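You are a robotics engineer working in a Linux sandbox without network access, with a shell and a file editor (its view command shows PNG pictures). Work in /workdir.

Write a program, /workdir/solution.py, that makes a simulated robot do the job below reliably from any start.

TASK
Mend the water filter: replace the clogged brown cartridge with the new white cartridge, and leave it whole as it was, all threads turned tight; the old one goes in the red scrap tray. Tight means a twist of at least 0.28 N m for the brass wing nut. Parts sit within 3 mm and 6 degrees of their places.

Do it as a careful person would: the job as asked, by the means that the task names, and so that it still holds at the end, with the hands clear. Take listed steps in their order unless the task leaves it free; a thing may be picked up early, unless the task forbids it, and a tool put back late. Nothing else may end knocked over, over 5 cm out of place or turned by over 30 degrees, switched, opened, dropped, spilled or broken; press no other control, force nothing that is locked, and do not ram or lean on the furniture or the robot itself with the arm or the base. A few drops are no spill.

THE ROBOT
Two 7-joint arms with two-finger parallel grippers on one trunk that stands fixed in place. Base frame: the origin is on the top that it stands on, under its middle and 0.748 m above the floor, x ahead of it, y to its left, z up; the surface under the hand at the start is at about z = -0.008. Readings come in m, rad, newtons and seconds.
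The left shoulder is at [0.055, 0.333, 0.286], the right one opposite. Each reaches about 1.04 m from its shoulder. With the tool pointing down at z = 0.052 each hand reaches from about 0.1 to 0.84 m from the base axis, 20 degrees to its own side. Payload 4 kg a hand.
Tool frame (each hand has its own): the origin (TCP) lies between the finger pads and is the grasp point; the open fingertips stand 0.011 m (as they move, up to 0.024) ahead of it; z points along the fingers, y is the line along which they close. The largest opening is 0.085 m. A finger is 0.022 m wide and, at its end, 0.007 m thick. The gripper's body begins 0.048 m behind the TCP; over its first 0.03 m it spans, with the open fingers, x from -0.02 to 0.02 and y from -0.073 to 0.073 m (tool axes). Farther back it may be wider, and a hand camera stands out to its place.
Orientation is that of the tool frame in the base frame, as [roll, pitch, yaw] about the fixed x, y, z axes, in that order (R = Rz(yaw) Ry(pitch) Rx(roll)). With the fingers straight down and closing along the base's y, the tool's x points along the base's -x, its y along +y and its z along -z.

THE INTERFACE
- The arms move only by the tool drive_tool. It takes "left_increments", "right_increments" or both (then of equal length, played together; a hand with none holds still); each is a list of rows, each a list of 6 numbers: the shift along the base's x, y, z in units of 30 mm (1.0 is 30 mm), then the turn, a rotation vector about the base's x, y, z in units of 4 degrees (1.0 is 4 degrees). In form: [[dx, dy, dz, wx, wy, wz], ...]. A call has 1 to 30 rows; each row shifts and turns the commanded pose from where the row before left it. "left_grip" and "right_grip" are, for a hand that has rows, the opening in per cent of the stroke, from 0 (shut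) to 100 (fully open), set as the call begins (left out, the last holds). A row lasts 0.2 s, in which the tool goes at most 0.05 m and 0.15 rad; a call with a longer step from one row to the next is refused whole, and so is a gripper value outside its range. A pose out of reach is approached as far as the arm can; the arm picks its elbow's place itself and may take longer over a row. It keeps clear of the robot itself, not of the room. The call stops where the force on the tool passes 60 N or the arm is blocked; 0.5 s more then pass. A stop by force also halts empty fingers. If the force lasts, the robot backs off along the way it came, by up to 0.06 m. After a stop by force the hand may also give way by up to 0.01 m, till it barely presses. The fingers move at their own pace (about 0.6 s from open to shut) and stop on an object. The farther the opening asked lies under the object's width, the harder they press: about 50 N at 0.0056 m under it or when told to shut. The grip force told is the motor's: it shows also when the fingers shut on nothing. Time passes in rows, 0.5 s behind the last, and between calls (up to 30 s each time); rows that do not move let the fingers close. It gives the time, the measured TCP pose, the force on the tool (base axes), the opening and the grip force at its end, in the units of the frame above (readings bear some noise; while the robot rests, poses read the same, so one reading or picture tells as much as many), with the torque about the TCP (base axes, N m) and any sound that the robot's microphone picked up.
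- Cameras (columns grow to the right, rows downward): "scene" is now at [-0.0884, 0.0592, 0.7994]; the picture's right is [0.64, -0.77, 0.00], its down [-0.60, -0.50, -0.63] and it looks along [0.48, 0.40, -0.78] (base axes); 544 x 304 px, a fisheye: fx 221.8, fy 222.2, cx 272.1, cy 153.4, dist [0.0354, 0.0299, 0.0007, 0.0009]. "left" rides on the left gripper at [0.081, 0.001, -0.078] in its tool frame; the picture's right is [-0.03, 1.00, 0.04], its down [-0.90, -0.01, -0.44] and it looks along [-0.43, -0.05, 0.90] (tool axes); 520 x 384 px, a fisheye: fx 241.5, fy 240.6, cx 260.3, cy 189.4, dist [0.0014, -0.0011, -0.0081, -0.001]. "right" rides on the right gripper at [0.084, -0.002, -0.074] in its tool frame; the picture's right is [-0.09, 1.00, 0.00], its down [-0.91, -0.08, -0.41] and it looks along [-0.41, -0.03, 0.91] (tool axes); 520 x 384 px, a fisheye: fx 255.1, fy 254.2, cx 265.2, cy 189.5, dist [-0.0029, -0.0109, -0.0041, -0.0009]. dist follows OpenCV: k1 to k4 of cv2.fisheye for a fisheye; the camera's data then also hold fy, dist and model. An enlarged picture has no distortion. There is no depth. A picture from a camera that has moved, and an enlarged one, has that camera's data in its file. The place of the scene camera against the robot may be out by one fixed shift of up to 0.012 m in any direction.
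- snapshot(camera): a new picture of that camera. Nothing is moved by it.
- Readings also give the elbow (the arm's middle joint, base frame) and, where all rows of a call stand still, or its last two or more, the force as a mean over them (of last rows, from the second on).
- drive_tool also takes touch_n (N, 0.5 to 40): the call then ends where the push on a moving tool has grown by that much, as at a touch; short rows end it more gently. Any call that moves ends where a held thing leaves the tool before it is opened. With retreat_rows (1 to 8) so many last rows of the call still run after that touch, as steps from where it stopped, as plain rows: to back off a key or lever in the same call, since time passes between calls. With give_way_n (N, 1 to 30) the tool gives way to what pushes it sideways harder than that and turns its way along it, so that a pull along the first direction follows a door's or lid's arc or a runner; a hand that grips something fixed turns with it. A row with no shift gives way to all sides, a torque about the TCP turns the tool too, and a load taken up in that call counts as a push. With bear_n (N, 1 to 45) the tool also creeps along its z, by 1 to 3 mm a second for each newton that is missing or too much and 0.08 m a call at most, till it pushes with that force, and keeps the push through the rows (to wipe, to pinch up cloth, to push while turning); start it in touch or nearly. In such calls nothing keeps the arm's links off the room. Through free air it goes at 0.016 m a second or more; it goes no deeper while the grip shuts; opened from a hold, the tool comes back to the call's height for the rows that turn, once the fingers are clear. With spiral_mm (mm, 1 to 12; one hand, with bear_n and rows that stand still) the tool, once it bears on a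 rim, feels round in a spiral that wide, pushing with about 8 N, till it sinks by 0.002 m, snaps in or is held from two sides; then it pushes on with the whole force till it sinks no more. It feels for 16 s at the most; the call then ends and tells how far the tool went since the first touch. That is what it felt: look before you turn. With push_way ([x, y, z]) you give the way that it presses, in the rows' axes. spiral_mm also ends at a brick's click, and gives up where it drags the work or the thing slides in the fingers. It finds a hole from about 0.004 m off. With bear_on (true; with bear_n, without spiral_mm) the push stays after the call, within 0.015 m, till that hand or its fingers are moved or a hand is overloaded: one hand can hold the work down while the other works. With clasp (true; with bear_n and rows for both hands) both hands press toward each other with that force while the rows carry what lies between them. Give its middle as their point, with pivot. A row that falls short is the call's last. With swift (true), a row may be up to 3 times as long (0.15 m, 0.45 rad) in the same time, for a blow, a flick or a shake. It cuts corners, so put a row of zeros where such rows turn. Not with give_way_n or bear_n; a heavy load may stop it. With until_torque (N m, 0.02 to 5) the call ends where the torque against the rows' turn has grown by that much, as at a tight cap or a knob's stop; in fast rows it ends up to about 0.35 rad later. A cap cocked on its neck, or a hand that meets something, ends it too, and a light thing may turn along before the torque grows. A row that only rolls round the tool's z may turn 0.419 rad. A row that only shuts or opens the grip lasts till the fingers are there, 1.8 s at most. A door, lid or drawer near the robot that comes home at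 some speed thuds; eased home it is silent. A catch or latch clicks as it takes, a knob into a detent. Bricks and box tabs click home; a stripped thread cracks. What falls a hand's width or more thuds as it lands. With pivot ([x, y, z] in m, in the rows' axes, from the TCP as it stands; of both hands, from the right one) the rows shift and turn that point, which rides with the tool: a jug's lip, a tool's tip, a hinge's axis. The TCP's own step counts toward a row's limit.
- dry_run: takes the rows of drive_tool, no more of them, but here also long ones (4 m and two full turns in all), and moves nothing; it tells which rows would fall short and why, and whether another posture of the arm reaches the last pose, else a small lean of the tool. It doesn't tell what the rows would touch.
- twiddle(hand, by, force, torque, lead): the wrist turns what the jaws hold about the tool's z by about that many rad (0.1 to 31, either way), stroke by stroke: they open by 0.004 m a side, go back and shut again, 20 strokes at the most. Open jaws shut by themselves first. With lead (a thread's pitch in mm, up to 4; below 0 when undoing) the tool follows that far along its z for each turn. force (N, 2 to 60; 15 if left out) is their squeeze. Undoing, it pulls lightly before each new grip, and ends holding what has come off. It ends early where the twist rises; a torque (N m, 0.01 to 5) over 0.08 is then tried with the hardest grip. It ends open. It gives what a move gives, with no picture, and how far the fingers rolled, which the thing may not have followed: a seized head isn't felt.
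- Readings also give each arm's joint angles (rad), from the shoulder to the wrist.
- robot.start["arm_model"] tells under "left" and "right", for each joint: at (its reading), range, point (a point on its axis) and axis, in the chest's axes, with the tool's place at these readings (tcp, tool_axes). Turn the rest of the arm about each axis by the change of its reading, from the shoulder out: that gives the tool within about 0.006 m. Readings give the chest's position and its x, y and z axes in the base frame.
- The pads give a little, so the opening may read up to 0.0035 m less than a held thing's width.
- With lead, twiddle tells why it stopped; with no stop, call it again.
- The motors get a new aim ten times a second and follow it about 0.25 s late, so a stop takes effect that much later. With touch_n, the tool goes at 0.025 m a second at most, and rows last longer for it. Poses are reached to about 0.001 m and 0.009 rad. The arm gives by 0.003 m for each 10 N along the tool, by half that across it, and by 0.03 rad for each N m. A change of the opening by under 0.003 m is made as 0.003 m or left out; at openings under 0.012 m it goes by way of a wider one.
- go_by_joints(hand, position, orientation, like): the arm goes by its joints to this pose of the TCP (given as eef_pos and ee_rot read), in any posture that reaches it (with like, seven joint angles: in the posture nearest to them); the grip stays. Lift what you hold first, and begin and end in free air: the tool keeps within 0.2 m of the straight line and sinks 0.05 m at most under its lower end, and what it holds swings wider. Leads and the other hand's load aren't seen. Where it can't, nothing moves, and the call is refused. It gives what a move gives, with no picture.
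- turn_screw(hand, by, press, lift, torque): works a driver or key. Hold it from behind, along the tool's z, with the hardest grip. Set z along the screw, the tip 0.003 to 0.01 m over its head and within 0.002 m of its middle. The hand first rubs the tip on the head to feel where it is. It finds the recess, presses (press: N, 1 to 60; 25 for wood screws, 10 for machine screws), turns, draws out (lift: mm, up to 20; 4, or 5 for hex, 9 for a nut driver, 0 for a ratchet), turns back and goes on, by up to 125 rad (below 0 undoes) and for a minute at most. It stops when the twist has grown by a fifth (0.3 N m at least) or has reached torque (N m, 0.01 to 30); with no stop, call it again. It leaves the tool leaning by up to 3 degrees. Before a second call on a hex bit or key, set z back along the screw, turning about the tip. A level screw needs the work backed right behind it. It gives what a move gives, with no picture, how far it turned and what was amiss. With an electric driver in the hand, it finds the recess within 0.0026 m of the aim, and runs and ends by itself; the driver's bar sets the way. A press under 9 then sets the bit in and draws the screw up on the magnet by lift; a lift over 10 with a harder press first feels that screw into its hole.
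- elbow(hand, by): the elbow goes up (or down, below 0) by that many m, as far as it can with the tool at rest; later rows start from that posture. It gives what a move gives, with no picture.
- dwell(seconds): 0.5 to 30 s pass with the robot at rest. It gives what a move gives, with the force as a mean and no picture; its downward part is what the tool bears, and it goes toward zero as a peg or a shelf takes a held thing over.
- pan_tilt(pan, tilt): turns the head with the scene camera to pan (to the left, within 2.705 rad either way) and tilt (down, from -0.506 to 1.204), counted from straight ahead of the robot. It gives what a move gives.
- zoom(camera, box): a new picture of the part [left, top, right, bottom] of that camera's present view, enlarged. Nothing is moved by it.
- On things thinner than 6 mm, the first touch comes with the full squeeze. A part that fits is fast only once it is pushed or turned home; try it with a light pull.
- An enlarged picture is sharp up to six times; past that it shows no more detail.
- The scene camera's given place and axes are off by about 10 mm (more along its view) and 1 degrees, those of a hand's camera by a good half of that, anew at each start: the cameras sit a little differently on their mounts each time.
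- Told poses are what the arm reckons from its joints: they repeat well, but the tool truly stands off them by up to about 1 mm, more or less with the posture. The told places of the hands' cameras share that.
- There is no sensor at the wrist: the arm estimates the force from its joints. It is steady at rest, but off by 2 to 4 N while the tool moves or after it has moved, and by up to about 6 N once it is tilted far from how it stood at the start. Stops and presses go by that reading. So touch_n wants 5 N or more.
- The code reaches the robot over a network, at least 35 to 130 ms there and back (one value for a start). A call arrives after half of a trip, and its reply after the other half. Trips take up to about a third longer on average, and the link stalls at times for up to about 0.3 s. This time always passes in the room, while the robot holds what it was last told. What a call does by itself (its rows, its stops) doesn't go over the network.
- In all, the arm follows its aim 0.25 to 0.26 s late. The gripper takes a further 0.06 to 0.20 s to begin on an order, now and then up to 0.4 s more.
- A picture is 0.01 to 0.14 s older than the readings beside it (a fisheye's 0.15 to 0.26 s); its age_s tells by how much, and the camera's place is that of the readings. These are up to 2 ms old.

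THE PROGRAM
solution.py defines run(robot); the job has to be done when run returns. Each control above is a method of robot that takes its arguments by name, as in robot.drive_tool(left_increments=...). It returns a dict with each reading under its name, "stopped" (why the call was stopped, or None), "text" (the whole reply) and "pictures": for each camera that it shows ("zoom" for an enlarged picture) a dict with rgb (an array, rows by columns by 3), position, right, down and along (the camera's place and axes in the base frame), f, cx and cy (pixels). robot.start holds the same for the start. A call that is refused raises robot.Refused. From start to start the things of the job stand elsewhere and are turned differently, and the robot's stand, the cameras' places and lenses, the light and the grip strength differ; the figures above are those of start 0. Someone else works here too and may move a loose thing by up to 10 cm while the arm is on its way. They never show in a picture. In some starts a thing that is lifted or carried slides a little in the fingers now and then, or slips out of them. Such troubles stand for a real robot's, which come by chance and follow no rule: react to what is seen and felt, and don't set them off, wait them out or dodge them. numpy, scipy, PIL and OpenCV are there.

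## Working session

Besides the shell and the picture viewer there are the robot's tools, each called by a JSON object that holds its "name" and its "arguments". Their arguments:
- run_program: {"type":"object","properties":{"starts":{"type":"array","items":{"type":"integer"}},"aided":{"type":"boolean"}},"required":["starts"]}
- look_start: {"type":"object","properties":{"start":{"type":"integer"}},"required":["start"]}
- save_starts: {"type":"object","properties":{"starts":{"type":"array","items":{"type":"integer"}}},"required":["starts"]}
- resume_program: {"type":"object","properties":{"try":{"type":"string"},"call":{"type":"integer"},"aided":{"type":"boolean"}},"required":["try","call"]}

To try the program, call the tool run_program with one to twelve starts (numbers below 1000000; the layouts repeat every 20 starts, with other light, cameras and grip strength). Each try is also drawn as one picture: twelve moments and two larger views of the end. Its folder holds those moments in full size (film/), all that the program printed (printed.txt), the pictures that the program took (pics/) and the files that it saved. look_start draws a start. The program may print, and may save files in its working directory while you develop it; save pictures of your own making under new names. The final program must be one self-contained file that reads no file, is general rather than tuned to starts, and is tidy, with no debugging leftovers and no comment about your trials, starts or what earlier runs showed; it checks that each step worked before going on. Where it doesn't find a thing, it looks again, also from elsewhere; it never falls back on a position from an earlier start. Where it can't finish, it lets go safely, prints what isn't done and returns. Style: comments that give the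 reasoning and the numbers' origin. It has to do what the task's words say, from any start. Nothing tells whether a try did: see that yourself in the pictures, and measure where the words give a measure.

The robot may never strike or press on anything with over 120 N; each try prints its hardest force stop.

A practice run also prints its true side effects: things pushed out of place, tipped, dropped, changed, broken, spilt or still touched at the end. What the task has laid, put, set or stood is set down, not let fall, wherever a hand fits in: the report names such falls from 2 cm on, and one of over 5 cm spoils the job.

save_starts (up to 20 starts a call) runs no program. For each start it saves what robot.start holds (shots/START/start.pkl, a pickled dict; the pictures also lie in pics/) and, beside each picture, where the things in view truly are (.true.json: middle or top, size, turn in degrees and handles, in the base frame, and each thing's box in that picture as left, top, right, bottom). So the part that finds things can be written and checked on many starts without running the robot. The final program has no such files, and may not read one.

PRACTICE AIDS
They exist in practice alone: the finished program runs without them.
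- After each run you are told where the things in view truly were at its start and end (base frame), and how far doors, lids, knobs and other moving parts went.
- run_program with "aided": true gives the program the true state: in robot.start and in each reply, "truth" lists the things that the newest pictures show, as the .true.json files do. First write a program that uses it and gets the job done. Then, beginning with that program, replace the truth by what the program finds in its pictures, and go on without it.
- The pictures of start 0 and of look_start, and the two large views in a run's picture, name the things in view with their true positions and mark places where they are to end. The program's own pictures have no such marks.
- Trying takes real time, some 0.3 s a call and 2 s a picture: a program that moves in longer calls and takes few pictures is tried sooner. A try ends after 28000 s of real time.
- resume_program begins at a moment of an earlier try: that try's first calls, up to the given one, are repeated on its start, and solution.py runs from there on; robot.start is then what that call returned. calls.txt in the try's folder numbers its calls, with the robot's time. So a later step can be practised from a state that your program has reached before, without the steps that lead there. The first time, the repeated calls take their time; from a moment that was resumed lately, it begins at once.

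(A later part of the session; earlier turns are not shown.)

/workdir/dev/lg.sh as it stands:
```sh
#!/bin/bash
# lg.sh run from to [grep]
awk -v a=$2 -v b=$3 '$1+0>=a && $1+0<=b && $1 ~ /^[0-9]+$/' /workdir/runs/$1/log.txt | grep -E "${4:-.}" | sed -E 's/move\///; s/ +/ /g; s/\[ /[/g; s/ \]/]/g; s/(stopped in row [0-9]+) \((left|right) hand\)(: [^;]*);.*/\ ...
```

```bash
cd /workdir && dev/lg.sh 037_start230 270 330 'PRINT|INSPECT|FIT|STANCE' 2>&1 | cut -c1-260 | head -120
```

```text
275 FIT let_go/sight CAP [310.5 -37.4 113.9] tilt 0.0 s 0.945 share 0.72
275 FIT let_go/sight CAP [311.2 -38.3 139.4] tilt 180.0 s 0.945 share 0.42
280 STANCE 100 (0.2, 'left', 'lean', 0.0, 'twist', -0.6)
284 FIT grasp/sight DOME [442. 66. -8.2] tilt 0.0 s 0.945 share 0.83
289 PRINT Trying again: stopped in row 5: the held thing left the tool
296 STANCE 530 (0.4, 'left', 'lean', 0.0, 'twist', 0.22)
299 STANCE 530 (0.9, 'left', 'lean', 0.0, 'twist', -1.69)
301 FIT inspect/locate DOME [441.6 67.4 -8.] tilt 0.0 s 0.945 share 0.89
301 INSPECT True dome on the table guess [441. 67. 56.] err [442. 67. 56.] tilt 0 true [0, 0, 0] None
302 STANCE 100 (0.2, 'left', 'lean', 0.0, 'twist', -0.6)
306 FIT grasp/sight DOME [442. 67.1 -8.2] tilt 0.0 s 0.945 share 0.84
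312 PRINT Trying again: stopped in row 1: the held thing left the tool
```

```bash
cd /workdir && cat runs/037_start230/printed.txt | cut -c1-250 | tail -40; ls runs/037_start230; cat dev/build.sh; cat dev/lg.sh
```

```text
289 : the held thing left the tool
312 : the held thing left the tool
598 Giving up: the dome is nowhere to be seen
598 
end 599 1568.2
calls.txt
film
film.png
log.pkl
log.txt
pics
printed.txt
solution.py
#!/bin/bash
# build.sh [final] [extra files]
cd /workdir; cat src/p*.py > solution.py
[ "$1" = final ] || cat dev/tail.py "$@" >> solution.py
python -m py_compile solution.py && wc -l solution.py
#!/bin/bash
# lg.sh run from to [grep]
awk -v a=$2 -v b=$3 '$1+0>=a && $1+0<=b && $1 ~ /^[0-9]+$/' /workdir/runs/$1/log.txt | grep -E "${4:-.}" | sed -E 's/move\///; s/ +/ /g; s/\[ /[/g; s/ \]/]/g; s/(stopped in row [0-9]+) \((left|right) hand\)(: [^;]*);.*/\1\3/; s/^ ?([0-9]+) [0-9.]+/\1/' | if [ -z "$Q" ]; then sed -E 's/ q \[[^]]*\]//'; else cat; fi | cut -c1-190
```

```bash
cd /workdir && dev/lg.sh 037_start230 283 325 | head -80; sed -n 283,320p runs/037_start230/calls.txt | cut -c1-200
```

```text
283 grasp/sight/look l [441.6 65.9 155.] F [2 -2 0] T -0.06 w 66.5 
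284 FIT grasp/sight DOME [442. 66. -8.2] tilt 0.0 s 0.945 share 0.83
285 grasp/move l [441.6 65.9 155.] F [2 -2 0] T -0.05 w 66.5 
286 grasp/grip l [441.6 65.9 154.9] F [2 -2 0] T -0.06 w 46.4 
287 grasp/lower/move l [441.9 66.1 127.7] F [1 -3 0] T -0.12 w 46.4 
288 grasp/close_on/grip l [442. 66.1 128.] F [1 -3 0] T -0.11 w 32.5 
289 grasp/move l [442.2 65.6 150.4] F [1 -3 0] T -0.22 w 0.0 stopped in row 5: the held thing left the tool
289 PRINT Trying again: stopped in row 5: the held thing left the tool
290 recover l [442.3 65.6 150.4] F [1 -2 -1] T -0.2 w 0.0 
291 recover/grip l [442.2 65.6 150.2] F [1 -2 -1] T -0.23 w 52.4 
292 recover/rise/move l [442.1 65.4 250.2] F [-1 -2 0] T -0.19 w 52.4 
293 find/hunt/search/hover/swing l [409.1 89.1 272.7] F [2 -1 -1] T -0.18 w 52.4 
294 find/hunt/search/overlook/look l [409.1 89.1 272.4] F [1 -1 -1] T -0.19 w 52.4 
296 find/hunt/inspect/look_twice/swing l [493.4 79.8 272.2] F [0 -3 -1] T -0.18 w 52.4 
296 STANCE 530 (0.4, 'left', 'lean', 0.0, 'twist', 0.22)
297 find/hunt/inspect/look_twice/look l [492.9 79.6 272.1] F [0 -3 0] T -0.18 w 52.4 
299 find/hunt/inspect/look_twice/swing l [412. 26.9 272.4] F [2 -2 0] T 0.0 w 52.4 
299 STANCE 530 (0.9, 'left', 'lean', 0.0, 'twist', -1.69)
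300 find/hunt/inspect/look_twice/look l [412. 26.9 272.2] F [2 -2 0] T -0.01 w 52.4 
301 FIT inspect/locate DOME [441.6 67.4 -8.] tilt 0.0 s 0.945 share 0.89
301 INSPECT True dome on the table guess [441. 67. 56.] err [442. 67. 56.] tilt 0 true [0, 0, 0] None
302 grasp/swing l [441.5 67.4 249.8] F [0 -2 -2] T -0.08 w 52.4 
302 STANCE 100 (0.2, 'left', 'lean', 0.0, 'twist', -0.6)
303 grasp/grip l [441.5 67.4 249.8] F [0 -2 -2] T -0.07 w 66.5 
304 grasp/lower/move l [441.2 67.4 153.6] F [1 -2 1] T -0.04 w 66.5 
305 grasp/sight/look l [441.3 67.3 154.] F [1 -2 1] T -0.03 w 66.5 
306 FIT grasp/sight DOME [442. 67.1 -8.2] tilt 0.0 s 0.945 share 0.84
307 grasp/move l [441.3 67.3 153.9] F [1 -2 1] T -0.03 w 66.5 
308 grasp/grip l [442. 67.2 153.8] F [0 -2 0] T -0.02 w 46.4 
309 grasp/lower/move l [441.9 67.2 126.7] F [1 -1 -1] T -0.14 w 46.4 
310 grasp/close_on/grip l [441.7 67.2 126.9] F [0 -2 -1] T -0.06 w 32.5 
311 grasp/move l [442. 67.6 157.6] F [2 -3 -1] T -0.08 w 32.5 
312 fit_on/bring/rise/move l [442.5 67.2 161.7] F [1 -2 1] T -0.15 w 0.0 stopped in row 1: the held thing left the tool
312 PRINT Trying again: stopped in row 1: the held thing left the tool
313 recover l [442.4 67.2 161.7] F [1 -2 0] T -0.16 w 0.0 
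314 recover/grip l [442.4 67.2 161.6] F [1 -1 0] T -0.15 w 52.4 
315 recover/rise/move l [441.8 67.6 250.] F [0 -2 1] T -0.09 w 52.4 
316 find/hunt/search/hover/swing l [409.1 89.5 271.9] F [1 0 0] T -0.21 w 52.4 heard: thud, thud 
317 find/hunt/search/overlook/look l [409.2 89.4 271.6] F [1 0 0] T -0.22 w 52.4 
319 find/hunt/search/hover/swing l [467.9 205.9 271.9] F [1 -2 1] T -0.07 w 52.4 
320 find/hunt/search/overlook/look l [467.8 205.6 272.1] F [1 -2 1] T -0.07 w 52.4 
322 find/hunt/search/hover/swing l [282.3 155. 272.8] F [0 0 0] T -0.13 w 52.4 
323 find/hunt/search/overlook/look l [283. 155. 272.7] F [0 0 0] T -0.1 w 52.4 
325 find/hunt/search/hover/swing l [471.3 -42. 272.3] F [1 -2 -1] T -0.01 w 52.4 
283 499.1 s drive_tool
284 499.2 s zoom
285 500.1 s drive_tool
286 501.3 s drive_tool
287 503.1 s drive_tool
288 505.1 s drive_tool
289 506.4 s drive_tool
290 507.2 s drive_tool
291 508.4 s drive_tool
292 510.1 s drive_tool
293 512.7 s go_by_joints
294 513.5 s drive_tool
295 513.6 s zoom
296 521.5 s go_by_joints
297 522.4 s drive_tool
298 522.5 s zoom
299 529.3 s go_by_joints
300 530.1 s drive_tool
301 530.3 s zoom
302 540.7 s go_by_joints
303 541.7 s drive_tool
304 546.3 s drive_tool
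305 547.1 s drive_tool
306 547.2 s zoom
307 548.1 s drive_tool
308 549.1 s drive_tool
309 551.0 s drive_tool
310 552.0 s drive_tool
311 553.8 s drive_tool
312 554.4 s drive_tool
313 555.2 s drive_tool
314 556.4 s drive_tool
315 558.0 s drive_tool
316 560.7 s go_by_joints
317 561.5 s drive_tool
318 561.6 s zoom
319 569.9 s go_by_joints
320 570.7 s drive_tool
```

View /workdir/runs/037_start230/film.png

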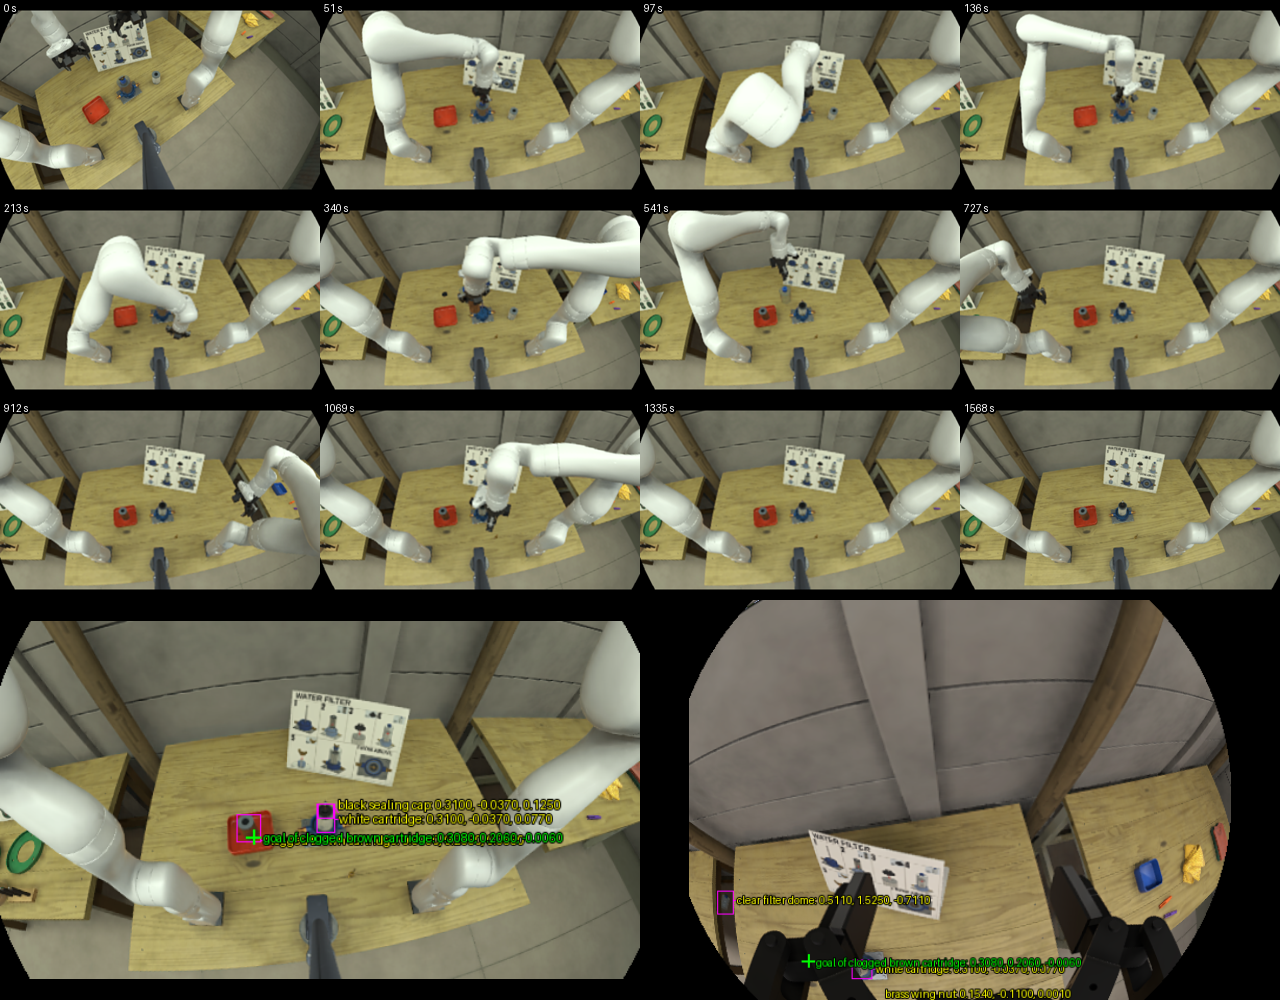

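```bash
cd /workdir && cat src/p5_job.py
```

```text
# ---------------------------------------------------------------- the job

PITCH = 0.00125  # of the M8 rod
THREAD_START = 0.005  # under the rod's tip, which is plain
TIGHT = 0.6  # N m: the 0.28 asked for, and twice the 0.15 that a reading may be off
# The hub grips best 22.5 degrees off the wings. With the hand that far ahead in
# the way that it turns, the wings bear on the fingers as soon as the hub slips.
LEAD = math.pi / 8
PLAY = 0.034  # the open fingers stand this much wider than the part, out of the camera's way
TRIES = 12  # for each step

# A pose that an arm could take up, with a cost that tells how much speaks against it.
# One for rescuing a part also has the width of the waist that it goes for.
Stance = namedtuple("Stance", "cost arm pose girth", defaults=(None,))
# The part in the hand, its pose in the tool frame and the width between the fingers.
Hold = namedtuple("Hold", "part pose width")


def cheapest(stances):
    return min((stance.cost for stance in stances), default=100)


def strain(low, high):
    """A cost for the postures at the foot and the top of a lift, which grows toward the ends of the joints' ranges."""
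    *_, elbow, roll, bend, spin = low
    return (2 * max(0.9 - high[3], 0) + 10 * max(elbow - 2.3, 0) + 0.5 * abs(roll) + 2 * max(0.5 - bend, 0)
            + 0.3 * abs(spin) + 10 * max(abs(spin) - 2.5, 0))


def resemblance(arm, pose, stances):
    """A cost for each of these stances that holds the same hand at the same place, pointing or turned the same way."""
    return sum(3 * np.count_nonzero((pose.R * other.pose.R).sum(axis=0)[1:] > [0.9, 0.97]) for other in stances
               if other.arm is arm and np.linalg.norm(pose.p - other.pose.p) < 0.04)


class Job:
    """The repair, done with one arm at a time."""

    def __init__(self, robot):
        self.robot = robot
        self.arms = [Arm(robot, side) for side in ("left", "right")]
        self.arm = None  # the one at work; the other waits, raised
        self.hold = None
        self.tried = []  # the stances for grasps and close looks that have led to nothing in this step
        self.facing = bearing(sum(arm.tool.p for arm in self.arms))  # the hands start over the work
        self.scene = scene = Scene([arm.shoulder for arm in self.arms])
        self.steps = [(scene.nut, TABLE), (scene.dome, TABLE), (scene.cap, TABLE), (scene.old, TRAY),
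                      (scene.new, FILTER), (scene.cap, FILTER), (scene.dome, FILTER), (scene.nut, FILTER)]

    # ------------------------------------------------------------ getting about

    def rate(self, arm, poses, extra=0.0, skip=None, up_to=0.0):
        """Stances for those of the poses that the arm reaches, also straight up to a height."""
        posts, stances = self.scene.posts(arm, skip), []
        for pose in poses:
            low, high = arm.posture(pose), arm.posture(pose._replace(p=at(pose.p, max(up_to, pose.p[2]))))
            if not (low and high) or arm.flips(pose, self.height_over(WALL_TOP)):
                continue
            middles, radii = arm.balls(pose)
            gaps = (np.hypot(np.maximum(apart(middles[:, None], posts) - posts[:, 2], 0),
                             np.maximum(middles[:, 2:] - posts[:, 3], 0)) - radii[:, None]).min(axis=0)
            squeeze = max(0.008 - gaps[posts[:, 3] > LOW].min(), 0)
            # First of all, tall things are to be missed by 8 mm, and the wrist is to stay 8 cm inside the table's edge.
            cost = 1000 * squeeze + 300 * max(0.08 - self.scene.inset(wrist_of(pose)), 0)
            # Next come room, up to 35 mm, and level fingers, and last joints near the middle of their ranges.
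            cost += 150 * max(0.035 - gaps.min(), 0) + 20 * abs(pose.R[2, 1]) + strain(low, high)
            if self.hold:  # a long turn of the wrist tips the load on the way
                cost += 0.4 * abs(low[6] - arm.read("joint angles")[6])
            stances.append(Stance(cost + extra + resemblance(arm, pose, self.tried), arm, pose))
        return stances

    def stances_at(self, arm, part, place, poses, extra=0.0):
        """The same for taking or leaving a part: on the filter, the hand has to lift it over the rod."""
        clear = self.scene.rod_top + 0.012 if place == FILTER else self.scene.table + 0.06
        return self.rate(arm, poses, extra, FILTER if place == FILTER else part, clear + part.grip_height)

    def sag(self):
        """By how much the held part hangs lower than it usually does."""
        return max(np.linalg.norm(self.hold.pose.p) - self.hold.part.grip_height, 0)

    def height_over(self, top):
        """The TCP's height at which the fingers, or what they hold, pass 3 cm over something."""
        return top + 0.03 + (self.hold.part.grip_height + self.sag() if self.hold else 0.045)

    def travel(self, stances):
        """Up, and over everything to a place above the best stance that the robot finds a way to.
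        Returns that stance, or None."""
        scene, refused = self.scene, []
        while stances and len(refused) < 10:
            stance = min(stances, key=lambda s: s.cost + resemblance(s.arm, s.pose, refused))
            arm = self.use(stance.arm)
            over_wall = any(apart(scene.walls, pose.p).min() < 0.05 for pose in arm.way_to(stance.pose))
            height = self.height_over(WALL_TOP if over_wall else scene.rod_top)
            arm.rise(height)
            if arm.swing(arm.raised(stance.pose, height, LEEWAY)):
                if apart(arm.aim.p, stance.pose.p) > 0.001:
                    arm.move(arm.raised(stance.pose, height))
                if not (arm.calibrated or self.hold):
                    arm.calibrate()
                return stance
            refused.append(stance)
        return None

    def raise_arm(self, arm):
        """Upright over its base, out of the way of the other arm and of the head's view."""
        if not arm.swing(Pose(arm.shoulder + 0.4 * heading(self.facing) + 0.5 * UP, pointing(self.facing, 0.85))):
            raise Mishap(f"the {arm.side} arm finds no way up")

    def use(self, arm):
        """Hand the work over to an arm, or to none; the one that had it goes up."""
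        if self.arm and arm is not self.arm:
            self.arm.rise(self.height_over(self.scene.rod_top))
            self.raise_arm(self.arm)
        self.arm = arm
        return arm

    # ------------------------------------------------------------ looking

    def hovering_stances(self, place):
        """For bringing a hand camera over a place, 28 cm up.

        The hand stays short of the place, by more if it leans or is full, so as not to hide it."""
        stances = []
        for arm in [self.arm] if self.hold else self.arms:
            for lean in [max(self.leaving_lean(), 0)] if self.hold else [0, 0.5]:
                short = (0.09 if self.hold else 0.04) + 0.13 * lean
                poses = [pose.shifted(-short * heading(pose.yaw))
                         for pose in arm.all_round(at(place, self.scene.table + 0.28), lean)]
                stances += self.rate(arm, poses, 4 * (arm is not self.arm) + 4 * lean)
        return stances

    def hover(self, place):
        """Tells whether a camera gets there."""
        return self.travel(self.hovering_stances(place)) is not None

    def overlook(self, place):
        return self.arm.look(at(place, self.scene.table + 0.03), 0.17)

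    def search(self, place):
        """Wide views of a place and then of the table round it, each with the place that it shows."""
        for lookout in self.scene.lookouts(place):
            if self.hover(lookout):
                yield self.overlook(lookout), lookout

    def survey(self):
        """Find the filter, the tray and the new cartridge: roughly with the head, then with a hand."""
        scene, lens = self.scene, self.robot.start["pictures"]["scene"]
        for arm in sorted(self.arms, key=lambda arm: -arm.tool.p[2]):
            self.raise_arm(arm)
        for pan, tilt in ((0, 1.0), (0.6, 0.9), (-0.6, 0.9)):
            self.use(None)
            self.robot.pan_tilt(pan=self.facing + pan, tilt=tilt)
            self.robot.dwell(seconds=0.5)
            wide = enlarge(self.robot, "scene", lens, UP, 1.0)
            sightings = [(place, enlarge(self.robot, "scene", lens, wide.camera.to_own(place), 0.36))
                         for place in filter_sightings(wide)]
            for place, near in sightings:
                scene.base, scene.tray = Pose(place), tray_outline(wide, place, 0.5)
                pose, share = best(recognise(CARTRIDGE, scene.base, near, 0.36, slack(0.01, size=0.05)))
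                scene.new.pose = pose if share > 0.75 else None  # from this far, other things fit better too
                scene.map_table(wide)
                if self.measure_filter():
                    if scene.tray is None:
                        self.find_tray()
                    if scene.new.place == ASTRAY:
                        self.hunt(scene.new)
                    scene.map_table(wide)
                    return
        raise Impasse("the filter is nowhere to be seen")

    def measure_filter(self):
        """With a hand camera from three sides: the filter's axis, height and size, and how the nut sits.
        Tells whether it is there."""
        scene = self.scene
        if not self.hover(scene.base.p):
            return False
        # A smaller filter is also a lower one; that settles how far off it is in a single view.
        arm, guesses = self.arm, [Pose(at(scene.base.p, 0.18 * size - 0.006), scale=size)
                                  for size in np.linspace(0.88, 1.12, 7)]
        view = arm.look(guesses[3].p, 0.07)
        knob, share = best(finding for guess in guesses for finding in
                           recognise(KNOB_WITH_HUB, guess, view, 0.06, slack(0.005, 0.002, size=0.02)))
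        above = Pose(knob.p + 0.075 * UP, pointing(bearing(knob.p - arm.shoulder)))
        if share < 0.45 or not arm.posture(above) or not arm.swing(above):
            return False
        views = []
        for angle in (1.4, -2.8, 1.4):
            arm.spin(angle)
            views.append(arm.look(knob.p, 0.045))
        guesses = [Pose(view.eye + stretch * (knob.p - view.eye), scale=stretch * knob.scale)
                   for stretch in np.linspace(0.92, 1.08, 9)]
        knob, _ = best(fit(KNOB_WITH_HUB, guess, views, slack(0.01, 0.01, size=0.05), (20, 12, 8, 5, 3, 2))
                       for guess in guesses)
        knob, _ = fit(KNOB_TOP, knob, views, slack(0.01, 0.01, size=0.05))  # the nut may sit short of tight
        nut, _ = best(recognise(NUT, knob.shifted(0.001 * UP), views[-1], 0.003))
        nut, share = fit(NUT, nut, views, slack(0.002, 0.002, yaw=0.1))
        if share < 0.45:
            return False
        scene.nut.pose = nut
        scene.base = knob.shifted(-scene.nut.size("seat") * UP)
        for part in (scene.dome, scene.cap, scene.old):
            part.pose = scene.seat(part)
        scene.new.place = TABLE if scene.new.pose else ASTRAY
        scene.new.pose = scene.base._replace(p=at((scene.new.pose or scene.base).p, scene.table))
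        return True

    def find_tray(self):
        """With a hand camera, beginning where it was last seen."""
        scene = self.scene
        for view, place in self.search(scene.base.p if scene.tray is None else scene.tray_floor):
            tray = tray_outline(view, place, 0.25)
            if tray is not None:
                scene.tray = tray
                return
        raise Impasse("the tray is nowhere to be seen")

    def find(self, part):
        """Look for a part that is neither in the hand nor known to be on the filter."""
        if part.place == TABLE and self.hover(part.middle()):
            view = self.overlook(part.middle())
            self.scene.update(view, part)
            if self.scene.spot(part, view):
                return
        self.hunt(part)

    def hunt(self, part):
        """Look for a part that has gone astray, first outward from where it was last known and then from the rod.
        So all is seen twice, as a part may still be rolling the first time."""
        scene, last, part.place = self.scene, part.middle(), ASTRAY
        for first in (last, scene.base.p):
            if apart(first, scene.base.p) < 0.05 and self.inspect(part, scene.seat(part)):
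                return
            for view, place in self.search(first):
                scene.update(view)
                for pose in islice(scene.sightings(part, view, place, part.ways_to_rest(), LIKELY), 3):
                    if self.inspect(part, pose):
                        return
        raise Impasse(f"the {part.name} is nowhere to be seen")

    def look_twice(self, point, radius):
        """Two views of a point: from 18 cm apart, with it near their middle and nothing in front of it."""
        views, posts = [], self.scene.posts(self.arms[0])
        around = [point + radius / 2 * heading(angle) for angle in range(6)]

        def flaw(arm, pose):
            camera = pose.carry(arm.mount)
            line = np.linspace(point, camera.p, 12)[:, None]
            blocked = ((apart(line, posts) < posts[:, 2] + 0.02) & (line[..., 2] < posts[:, 3])).any(axis=1)
            return (2 * blocked.sum() + 3 * behind_hand(pose.to_own(around), arm.mount.p, arm.width).sum()
                    + 20 * apart(camera.to_own(point), (0, 0))
                    + 100 * sum(max(0.18 - apart(camera.p, view.eye), 0) for view in views))

        for _ in range(2):
            stances = chain(*(self.hovering_stances(point + 0.09 * heading(angle)) for angle in range(6)))
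            stance = self.travel([s._replace(cost=s.cost + flaw(s.arm, s.pose)) for s in stances])
            if stance:
                self.tried.append(stance)
                views.append(self.arm.look(point, radius))
        return views

    def inspect(self, part, guess):
        """Measure a part that may rest any way and on anything near a guess. Tells whether it is there."""
        scene, views = self.scene, self.look_twice(part.middle(guess), part.size("height") / 2 + 0.04)
        pose = views and scene.locate(part, guess, views)
        if not pose:
            return False
        if part.shape is CARTRIDGE and any(is_brown(pose, view) for view in views) != (part is scene.old):
            return False
        part.pose = pose
        part.pose = part.readings()[0]
        if part.pose.tilt < 0.1:
            part.stand()
        part.place = FILTER if scene.on_rod(part, part.pose) else TABLE
        return True

    def sight(self, part):
        """Measure a part closely from where the hand is."""
        view = self.arm.look(at(part.middle(), part.top), part.radius + 0.025)
        freedom = slack(0.005, 0.003, 0.05 * (part.pose.tilt > 0.001))
        pose, share = best(recognise(part.shape, part.pose, view, 0.015, freedom))
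        if share < LIKELY:
            raise Mishap(f"the {part.name} is not where it should be")
< truncated lines 283-352 >
...oss(UP, axis))
        for arm in self.arms:
            for rank, lean in enumerate(part.leans):
                poses = [Pose(point, tilt @ pose.R) for pose in arm.all_round(point, lean)]
                extra = 2 * rank + (arm is not self.arm)
                if part is scene.nut:
                    wings = part.pose.yaw + (LEAD if part.place == FILTER else -LEAD)
                    poses = [Pose(point, pointing(yaw)) for yaw in (wings, wings + math.pi)]
                if goal != TABLE:
                    foot = scene.seat(part).p if goal == FILTER else scene.tray_floor
                    there = arm.all_round(foot + part.grip_height * UP, lean)
                    extra += cheapest(self.stances_at(arm, part, goal, there))
                stances += self.stances_at(arm, part, part.place, poses, extra)
        return stances

    def rescuing_stances(self, part):
        """For picking up a part that has fallen over or into a corner, by its waist.

        The hand leans one way for that, so that the part stands when it leans the other way.
        Without room to lean the part is only carried to a free place; a small one may then be taken askew."""
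        turns = np.linspace(0, 2 * math.pi, 12 if part.size("height") < 0.03 else 2, endpoint=False)
        stances = []
        for reading, (rank, waist) in product(part.readings(), enumerate(part.waists)):
            point, girth = reading.to_base(waist.height / 1000 * UP), waist.girth / 1000 * reading.scale
            if girth > STROKE - 0.0025:  # it could stay wedged in the open hand
                continue
            # The waist is held 8 mm from the fingertips, which keeps them off the table when the part stands.
            back, way = Pose((0.008 - fingertip(girth)) * UP), reading.R[:, 2]
            for askew, lean, roll in product(turns, np.linspace(*LEANS, 13), waist.rolls):
                pose = Pose(point, turn(roll * way) @ pointing(bearing(way) + askew, lean)).carry(back)
                axis = way @ pose.R
                if not waist.along[0] <= axis[2] <= waist.along[1]:
                    continue
                # Leans near the middle of their range are safest; a part left lying has to be taken once more.
                extra = (lean - 0.3) ** 2 + (lean_of(axis) - 0.3) ** 2
                if part.standing_lean(axis) is None:
                    extra = 10 + abs(lean)
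                extra += 10 * math.sqrt(abs(axis[1])) + 20 * rank
                stances += [stance._replace(girth=girth) for arm in self.arms
                            for stance in self.stances_at(arm, part, TABLE, [pose], extra + (arm is not self.arm))]
        return stances

    # ------------------------------------------------------------ leaving

    def leaving_lean(self):
        """The lean at which the held part will stand; if there is none, it is left as it hangs."""
        lean = self.hold.part.standing_lean(self.hold.pose.R[:, 2])
        return lean_of(self.arm.aim.R[2]) if lean is None else lean

    def bring(self, place, spots):
        """Carry the part to above one of these spots for its foot, each given with its flaw. Returns that spot."""
        arm, part, axis, stances = self.arm, self.hold.part, self.hold.pose.R[:, 2], []
        for foot, flaw in spots:
            poses = arm.all_round(foot + part.grip_height * UP, self.leaving_lean())
            if part.standing_lean(axis) is None:  # it is easiest to right if it lies pointing away from the arm
                poses = [pose for pose in poses if abs(wrap(bearing(pose.R @ axis) - bearing(foot - arm.shoulder))) < 1]
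            stances += self.stances_at(arm, part, place, poses, 100 * flaw)
        stance = self.travel(stances)
        if stance is None:
            raise Mishap(f"the {arm.side} arm finds no way to put the {part.name} {place}")
        return stance.pose.p - part.grip_height * UP

    def line_up(self, place):
        """Hold the part as it is to be left, with its lowest point at this place.
        Returns the TCP's height above that point."""
        arm, (part, held, _) = self.arm, self.hold
        orientation = pointing(arm.aim.yaw, self.leaving_lean())
        arm.move(Pose(part.resting(place, orientation @ held.R).p - orientation @ held.p, orientation), 0.01)
        return arm.aim.p[2] - place[2]

    def let_go(self, place):
        """Open, lift off and see that the part stands."""
        arm, (part, held, width) = self.arm, self.hold
        part.pose, part.place, self.hold = arm.tool.carry(held), place, None
        if part.fallen:
            part.place = ASTRAY
        else:
            part.stand()
        arm.grip(width + PLAY)
        arm.move(arm.aim._replace(p=at(arm.aim.p, part.top + 0.035)), 0.01)
        if part.place != ASTRAY:
            self.sight(part)

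    def set_down(self, goal):
        """Carry the part to the tray or a free place, and lower it till it is felt to land.

        If it lands too early or not at all, it is kept, and that place no longer counts as free."""
        arm, scene, part = self.arm, self.scene, self.hold.part
        if goal == TRAY:
            self.find_tray()
            foot = self.bring(TRAY, [(scene.tray_floor, 0)])
        else:
            # The open hand needs 12 cm all round, and 22 cm if it has to come back and lean to right the part.
            room = 0.22 if part.standing_lean(self.hold.pose.R[:, 2]) is None else 0.12
            foot = self.bring(TABLE, scene.parking_spots(arm, room))
            if scene.update(self.overlook(foot)):
                foot = self.bring(TABLE, scene.parking_spots(arm, room))
        # How far down the part hangs is in doubt; if it isn't seen, by a pad's whole length.
        doubt = 0.008 if self.check_hold() else 0.04
        if not arm.lower(foot[2] + part.grip_height + 0.05):
            down = foot[2] + self.line_up(foot + 0.045 * UP)
            landed = arm.lower(down + 0.005) or arm.lower(down - doubt - 0.004, 6, 0.002)
            if landed and arm.tool.p[2] < down + doubt:
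                return self.let_go(goal)
        scene.bare = scene.bare[apart(scene.bare, foot) > 0.06]
        raise Mishap(f"the {part.name} found no footing")

    def scrap(self):
        """Stand the held part in the tray, and see that nobody has moved the tray away meanwhile."""
        part = self.hold.part
        self.set_down(TRAY)
        self.find_tray()
        if not self.scene.in_tray(part):
            raise Mishap(f"the {part.name} is not in the tray")

    def holds_well(self):
        """Whether the part can be fitted as it sits in the hand: it has slid by less than half a pad's
        width, and the nut's axis is near enough to the tool's for the hand to turn it."""
        if not self.check_hold() or self.sag() > 0.011:
            return False
        part, held, _ = self.hold
        return part is not self.scene.nut or held.tilt > math.pi - 0.04 and apart(held.p, (0, 0)) < 0.0015

    def is_under(self, height):
        """Whether the held part's foot is."""
        return self.arm.tool.to_base(self.hold.pose.p)[2] < height

    def fit_on(self):
        """Slide the held part over the rod and down to its seat."""
        arm, scene, part = self.arm, self.scene, self.hold.part
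        seat = self.bring(FILTER, [(scene.seat(part).p, 0)])
        rest = scene.rod_top - THREAD_START if part is scene.nut else seat[2]
        # It is lined up 8 mm over the rod's tip; the dome once more where the tip nears its hole.
        for entry in sorted({0, part.size("entry")}):
            if entry and arm.lower(arm.aim.p[2] - entry + 0.004):
                raise Mishap(f"the {part.name} caught on something")
            if not self.holds_well():
                raise Mishap(f"the {part.name} sits badly in the fingers")
            hang = self.line_up(at(seat, scene.rod_top - entry + 0.008))
        # Heights are mostly known to 1.5 mm and at worst to 3 mm; a part that misses its hole stops 5 mm short or more.
        for stuck, margin in ((False, 0.0015), (True, 0.003), (True, 0.003)):
            if stuck:
                arm.feel_round()
            if not arm.lower(rest + hang + 0.004, 10, 0.003):
                arm.lower(rest + hang - 0.008, 10, 0.002)
            # A part that seems to stop short may only have slid down in the fingers.
            if self.is_under(rest + margin) or self.check_hold() and self.is_under(rest + margin):
                break
        else:
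            if part is not scene.nut or self.nut_is_free():  # a nut that has caught its thread is on all the same
                raise Mishap(f"the {part.name} does not go down")
        part.place = FILTER
        if part is scene.nut:
            self.screw_down(seat[2] + hang)
        self.let_go(FILTER)
        if abs(part.pose.p[2] - seat[2]) > 0.0025:
            raise Mishap(f"the {part.name} is not on its seat")

    # ------------------------------------------------------------ the thread

    def regrip(self, angle):
        """Open past the wings, go back by half a turn and take the hub again."""
        self.arm.grip(0.05)
        self.arm.spin(angle)
        self.close_on(self.scene.nut, self.scene.nut.size("grip"))

    def nut_is_free(self):
        """Pull by 4 mm: a free nut follows, while on its thread it holds the arm back with about 12 N."""
        arm, before = self.arm, self.arm.aim.p[2]
        arm.drive(0.004 * UP, rows=2)
        free = arm.tool.p[2] - before > 0.0032
        if not free:
            arm.drive(-0.004 * UP, rows=2)
        return free

    def unscrew(self):
        """In strokes of half a turn, as the elbow swings wide in longer ones. The thread has about 7 turns."""
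        arm, scene = self.arm, self.scene
        if not self.is_under(scene.seat(scene.nut).p[2] + 0.004):
            arm.spin(-0.8)  # a nut that has dropped onto the start of its thread jams unless it is first turned in
        for _ in range(24):
            stroke = max(math.pi / 2 - arm.twist(arm.aim), 0.2)
            arm.spin(stroke, PITCH * stroke / (2 * math.pi))
            if self.nut_is_free():
                return
            self.regrip(-math.pi)
        raise Mishap("the wing nut does not come off")

    def nut_is_tight(self):
        """Turn on in small steps and read the twist at rest, against what the open hand reads.

        A seated nut takes 1.5 N m more for each radian, so a step adds less than 0.1 N m."""
        arm, nut = self.arm, self.scene.nut
        arm.grip(0.05)
        idle = arm.read("torque")[2]
        self.close_on(nut, nut.size("grip"))
        for _ in range(12):
            arm.spin(-0.05)
            if arm.read("torque")[2] - idle > TIGHT:
                return True
        return False

    def screw_down(self, seated):
        """In strokes of half a turn, following the thread down to the TCP's height on a seated nut.

        A stroke ends early at 0.4 N m, well over what a reading may be off; the twist is then measured."""
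        arm = self.arm
        for _ in range(30):
            if arm.twist(arm.aim) < 0.2 - math.pi / 2:
                self.regrip(math.pi)
            stroke = math.pi / 2 + arm.twist(arm.aim)
            sink = min(PITCH * stroke / (2 * math.pi), max(arm.aim.p[2] - seated, 0))
            if arm.spin(-stroke, -sink, until_torque=0.4) and self.nut_is_tight():
                return
        raise Mishap("the wing nut does not get tight")

    # ------------------------------------------------------------ all in order

    def recover(self, part):
        """After a mishap: keep what is still carried; else open and rise, and trust nothing about the part."""
        arm = self.arm
        arm.drive()
        if part.place == IN_HAND and arm.width > max(self.hold.width - 0.004, 0.0015):
            return
        if self.hold:
            part.pose = arm.tool.carry(self.hold.pose)
        part.place, self.hold = ASTRAY, None
        arm.grip(max(arm.width + 0.01, part.size("grip") + 0.02))
        arm.rise(self.height_over(self.scene.rod_top))

    def may_stay(self, part, goal):
        """Whether a part that was found loose happens to be as well off as this step would leave it."""
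        if goal == TRAY:
            return self.scene.in_tray(part)
        return goal == TABLE and part.pose.tilt < 0.1 and self.scene.room(part.middle(), self.arm, part) > 0.08

    def attempt(self, part, goal):
        """One try at a step. A part that is still in the hand after a mishap,
        or can't be taken as it rests, is only stood on a free place."""
        if self.hold:
            return self.set_down(TABLE)
        if part.place != FILTER:
            self.find(part)
            if self.may_stay(part, goal):
                part.place = goal
                return
            rescues = self.rescuing_stances(part)
            # Costs that differ by over 15 mean that the usual grasp would brush something and a rescue would not.
            if part.fallen or cheapest(self.standing_stances(part, TABLE)) > cheapest(rescues) + 15:
                self.grasp(part, rescues)
                return self.set_down(TABLE)
        self.grasp(part, self.standing_stances(part, goal))
        if goal == FILTER:
            self.fit_on()
        elif goal == TRAY:
            self.scrap()
        else:
            self.set_down(TABLE)

    def move(self, part, goal):
        """Do a step, in as many tries as it takes."""
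        self.tried, troubled = [], False
        for _ in range(TRIES):
            try:
                if troubled:
                    self.recover(part)
                troubled = False
                self.attempt(part, goal)
                if part.place == goal:
                    return
            except Mishap as mishap:
                print(f"Trying again: {mishap}")
                troubled = True
        raise Impasse(f"the {part.name} could not be put {goal}")

    def work(self):
        self.survey()
        while self.steps:
            self.move(*self.steps[0])
            self.steps.pop(0)

    def withdraw(self):
        """Leave with empty, raised hands. A part that can't be carried to a free place is lowered where it is."""
        troubles = Mishap, self.robot.Refused
        with suppress(*troubles):
            if self.hold:
                self.recover(self.hold.part)
            if self.hold:
                self.set_down(TABLE)
        with suppress(*troubles):
            if self.hold:
                self.arm.lower(self.scene.table)
                self.let_go(ASTRAY)
        with suppress(*troubles):
            self.use(None)


def run(robot):
    job = Job(robot)
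    try:
        job.work()
        print("The filter is mended, and the old cartridge is in the tray.")
    except (Mishap, Impasse, robot.Refused) as reason:
        print(f"Giving up: {reason}")
        print("Not done: " + ", ".join(f"{part.name} {goal}" for part, goal in job.steps))
    job.withdraw()
```

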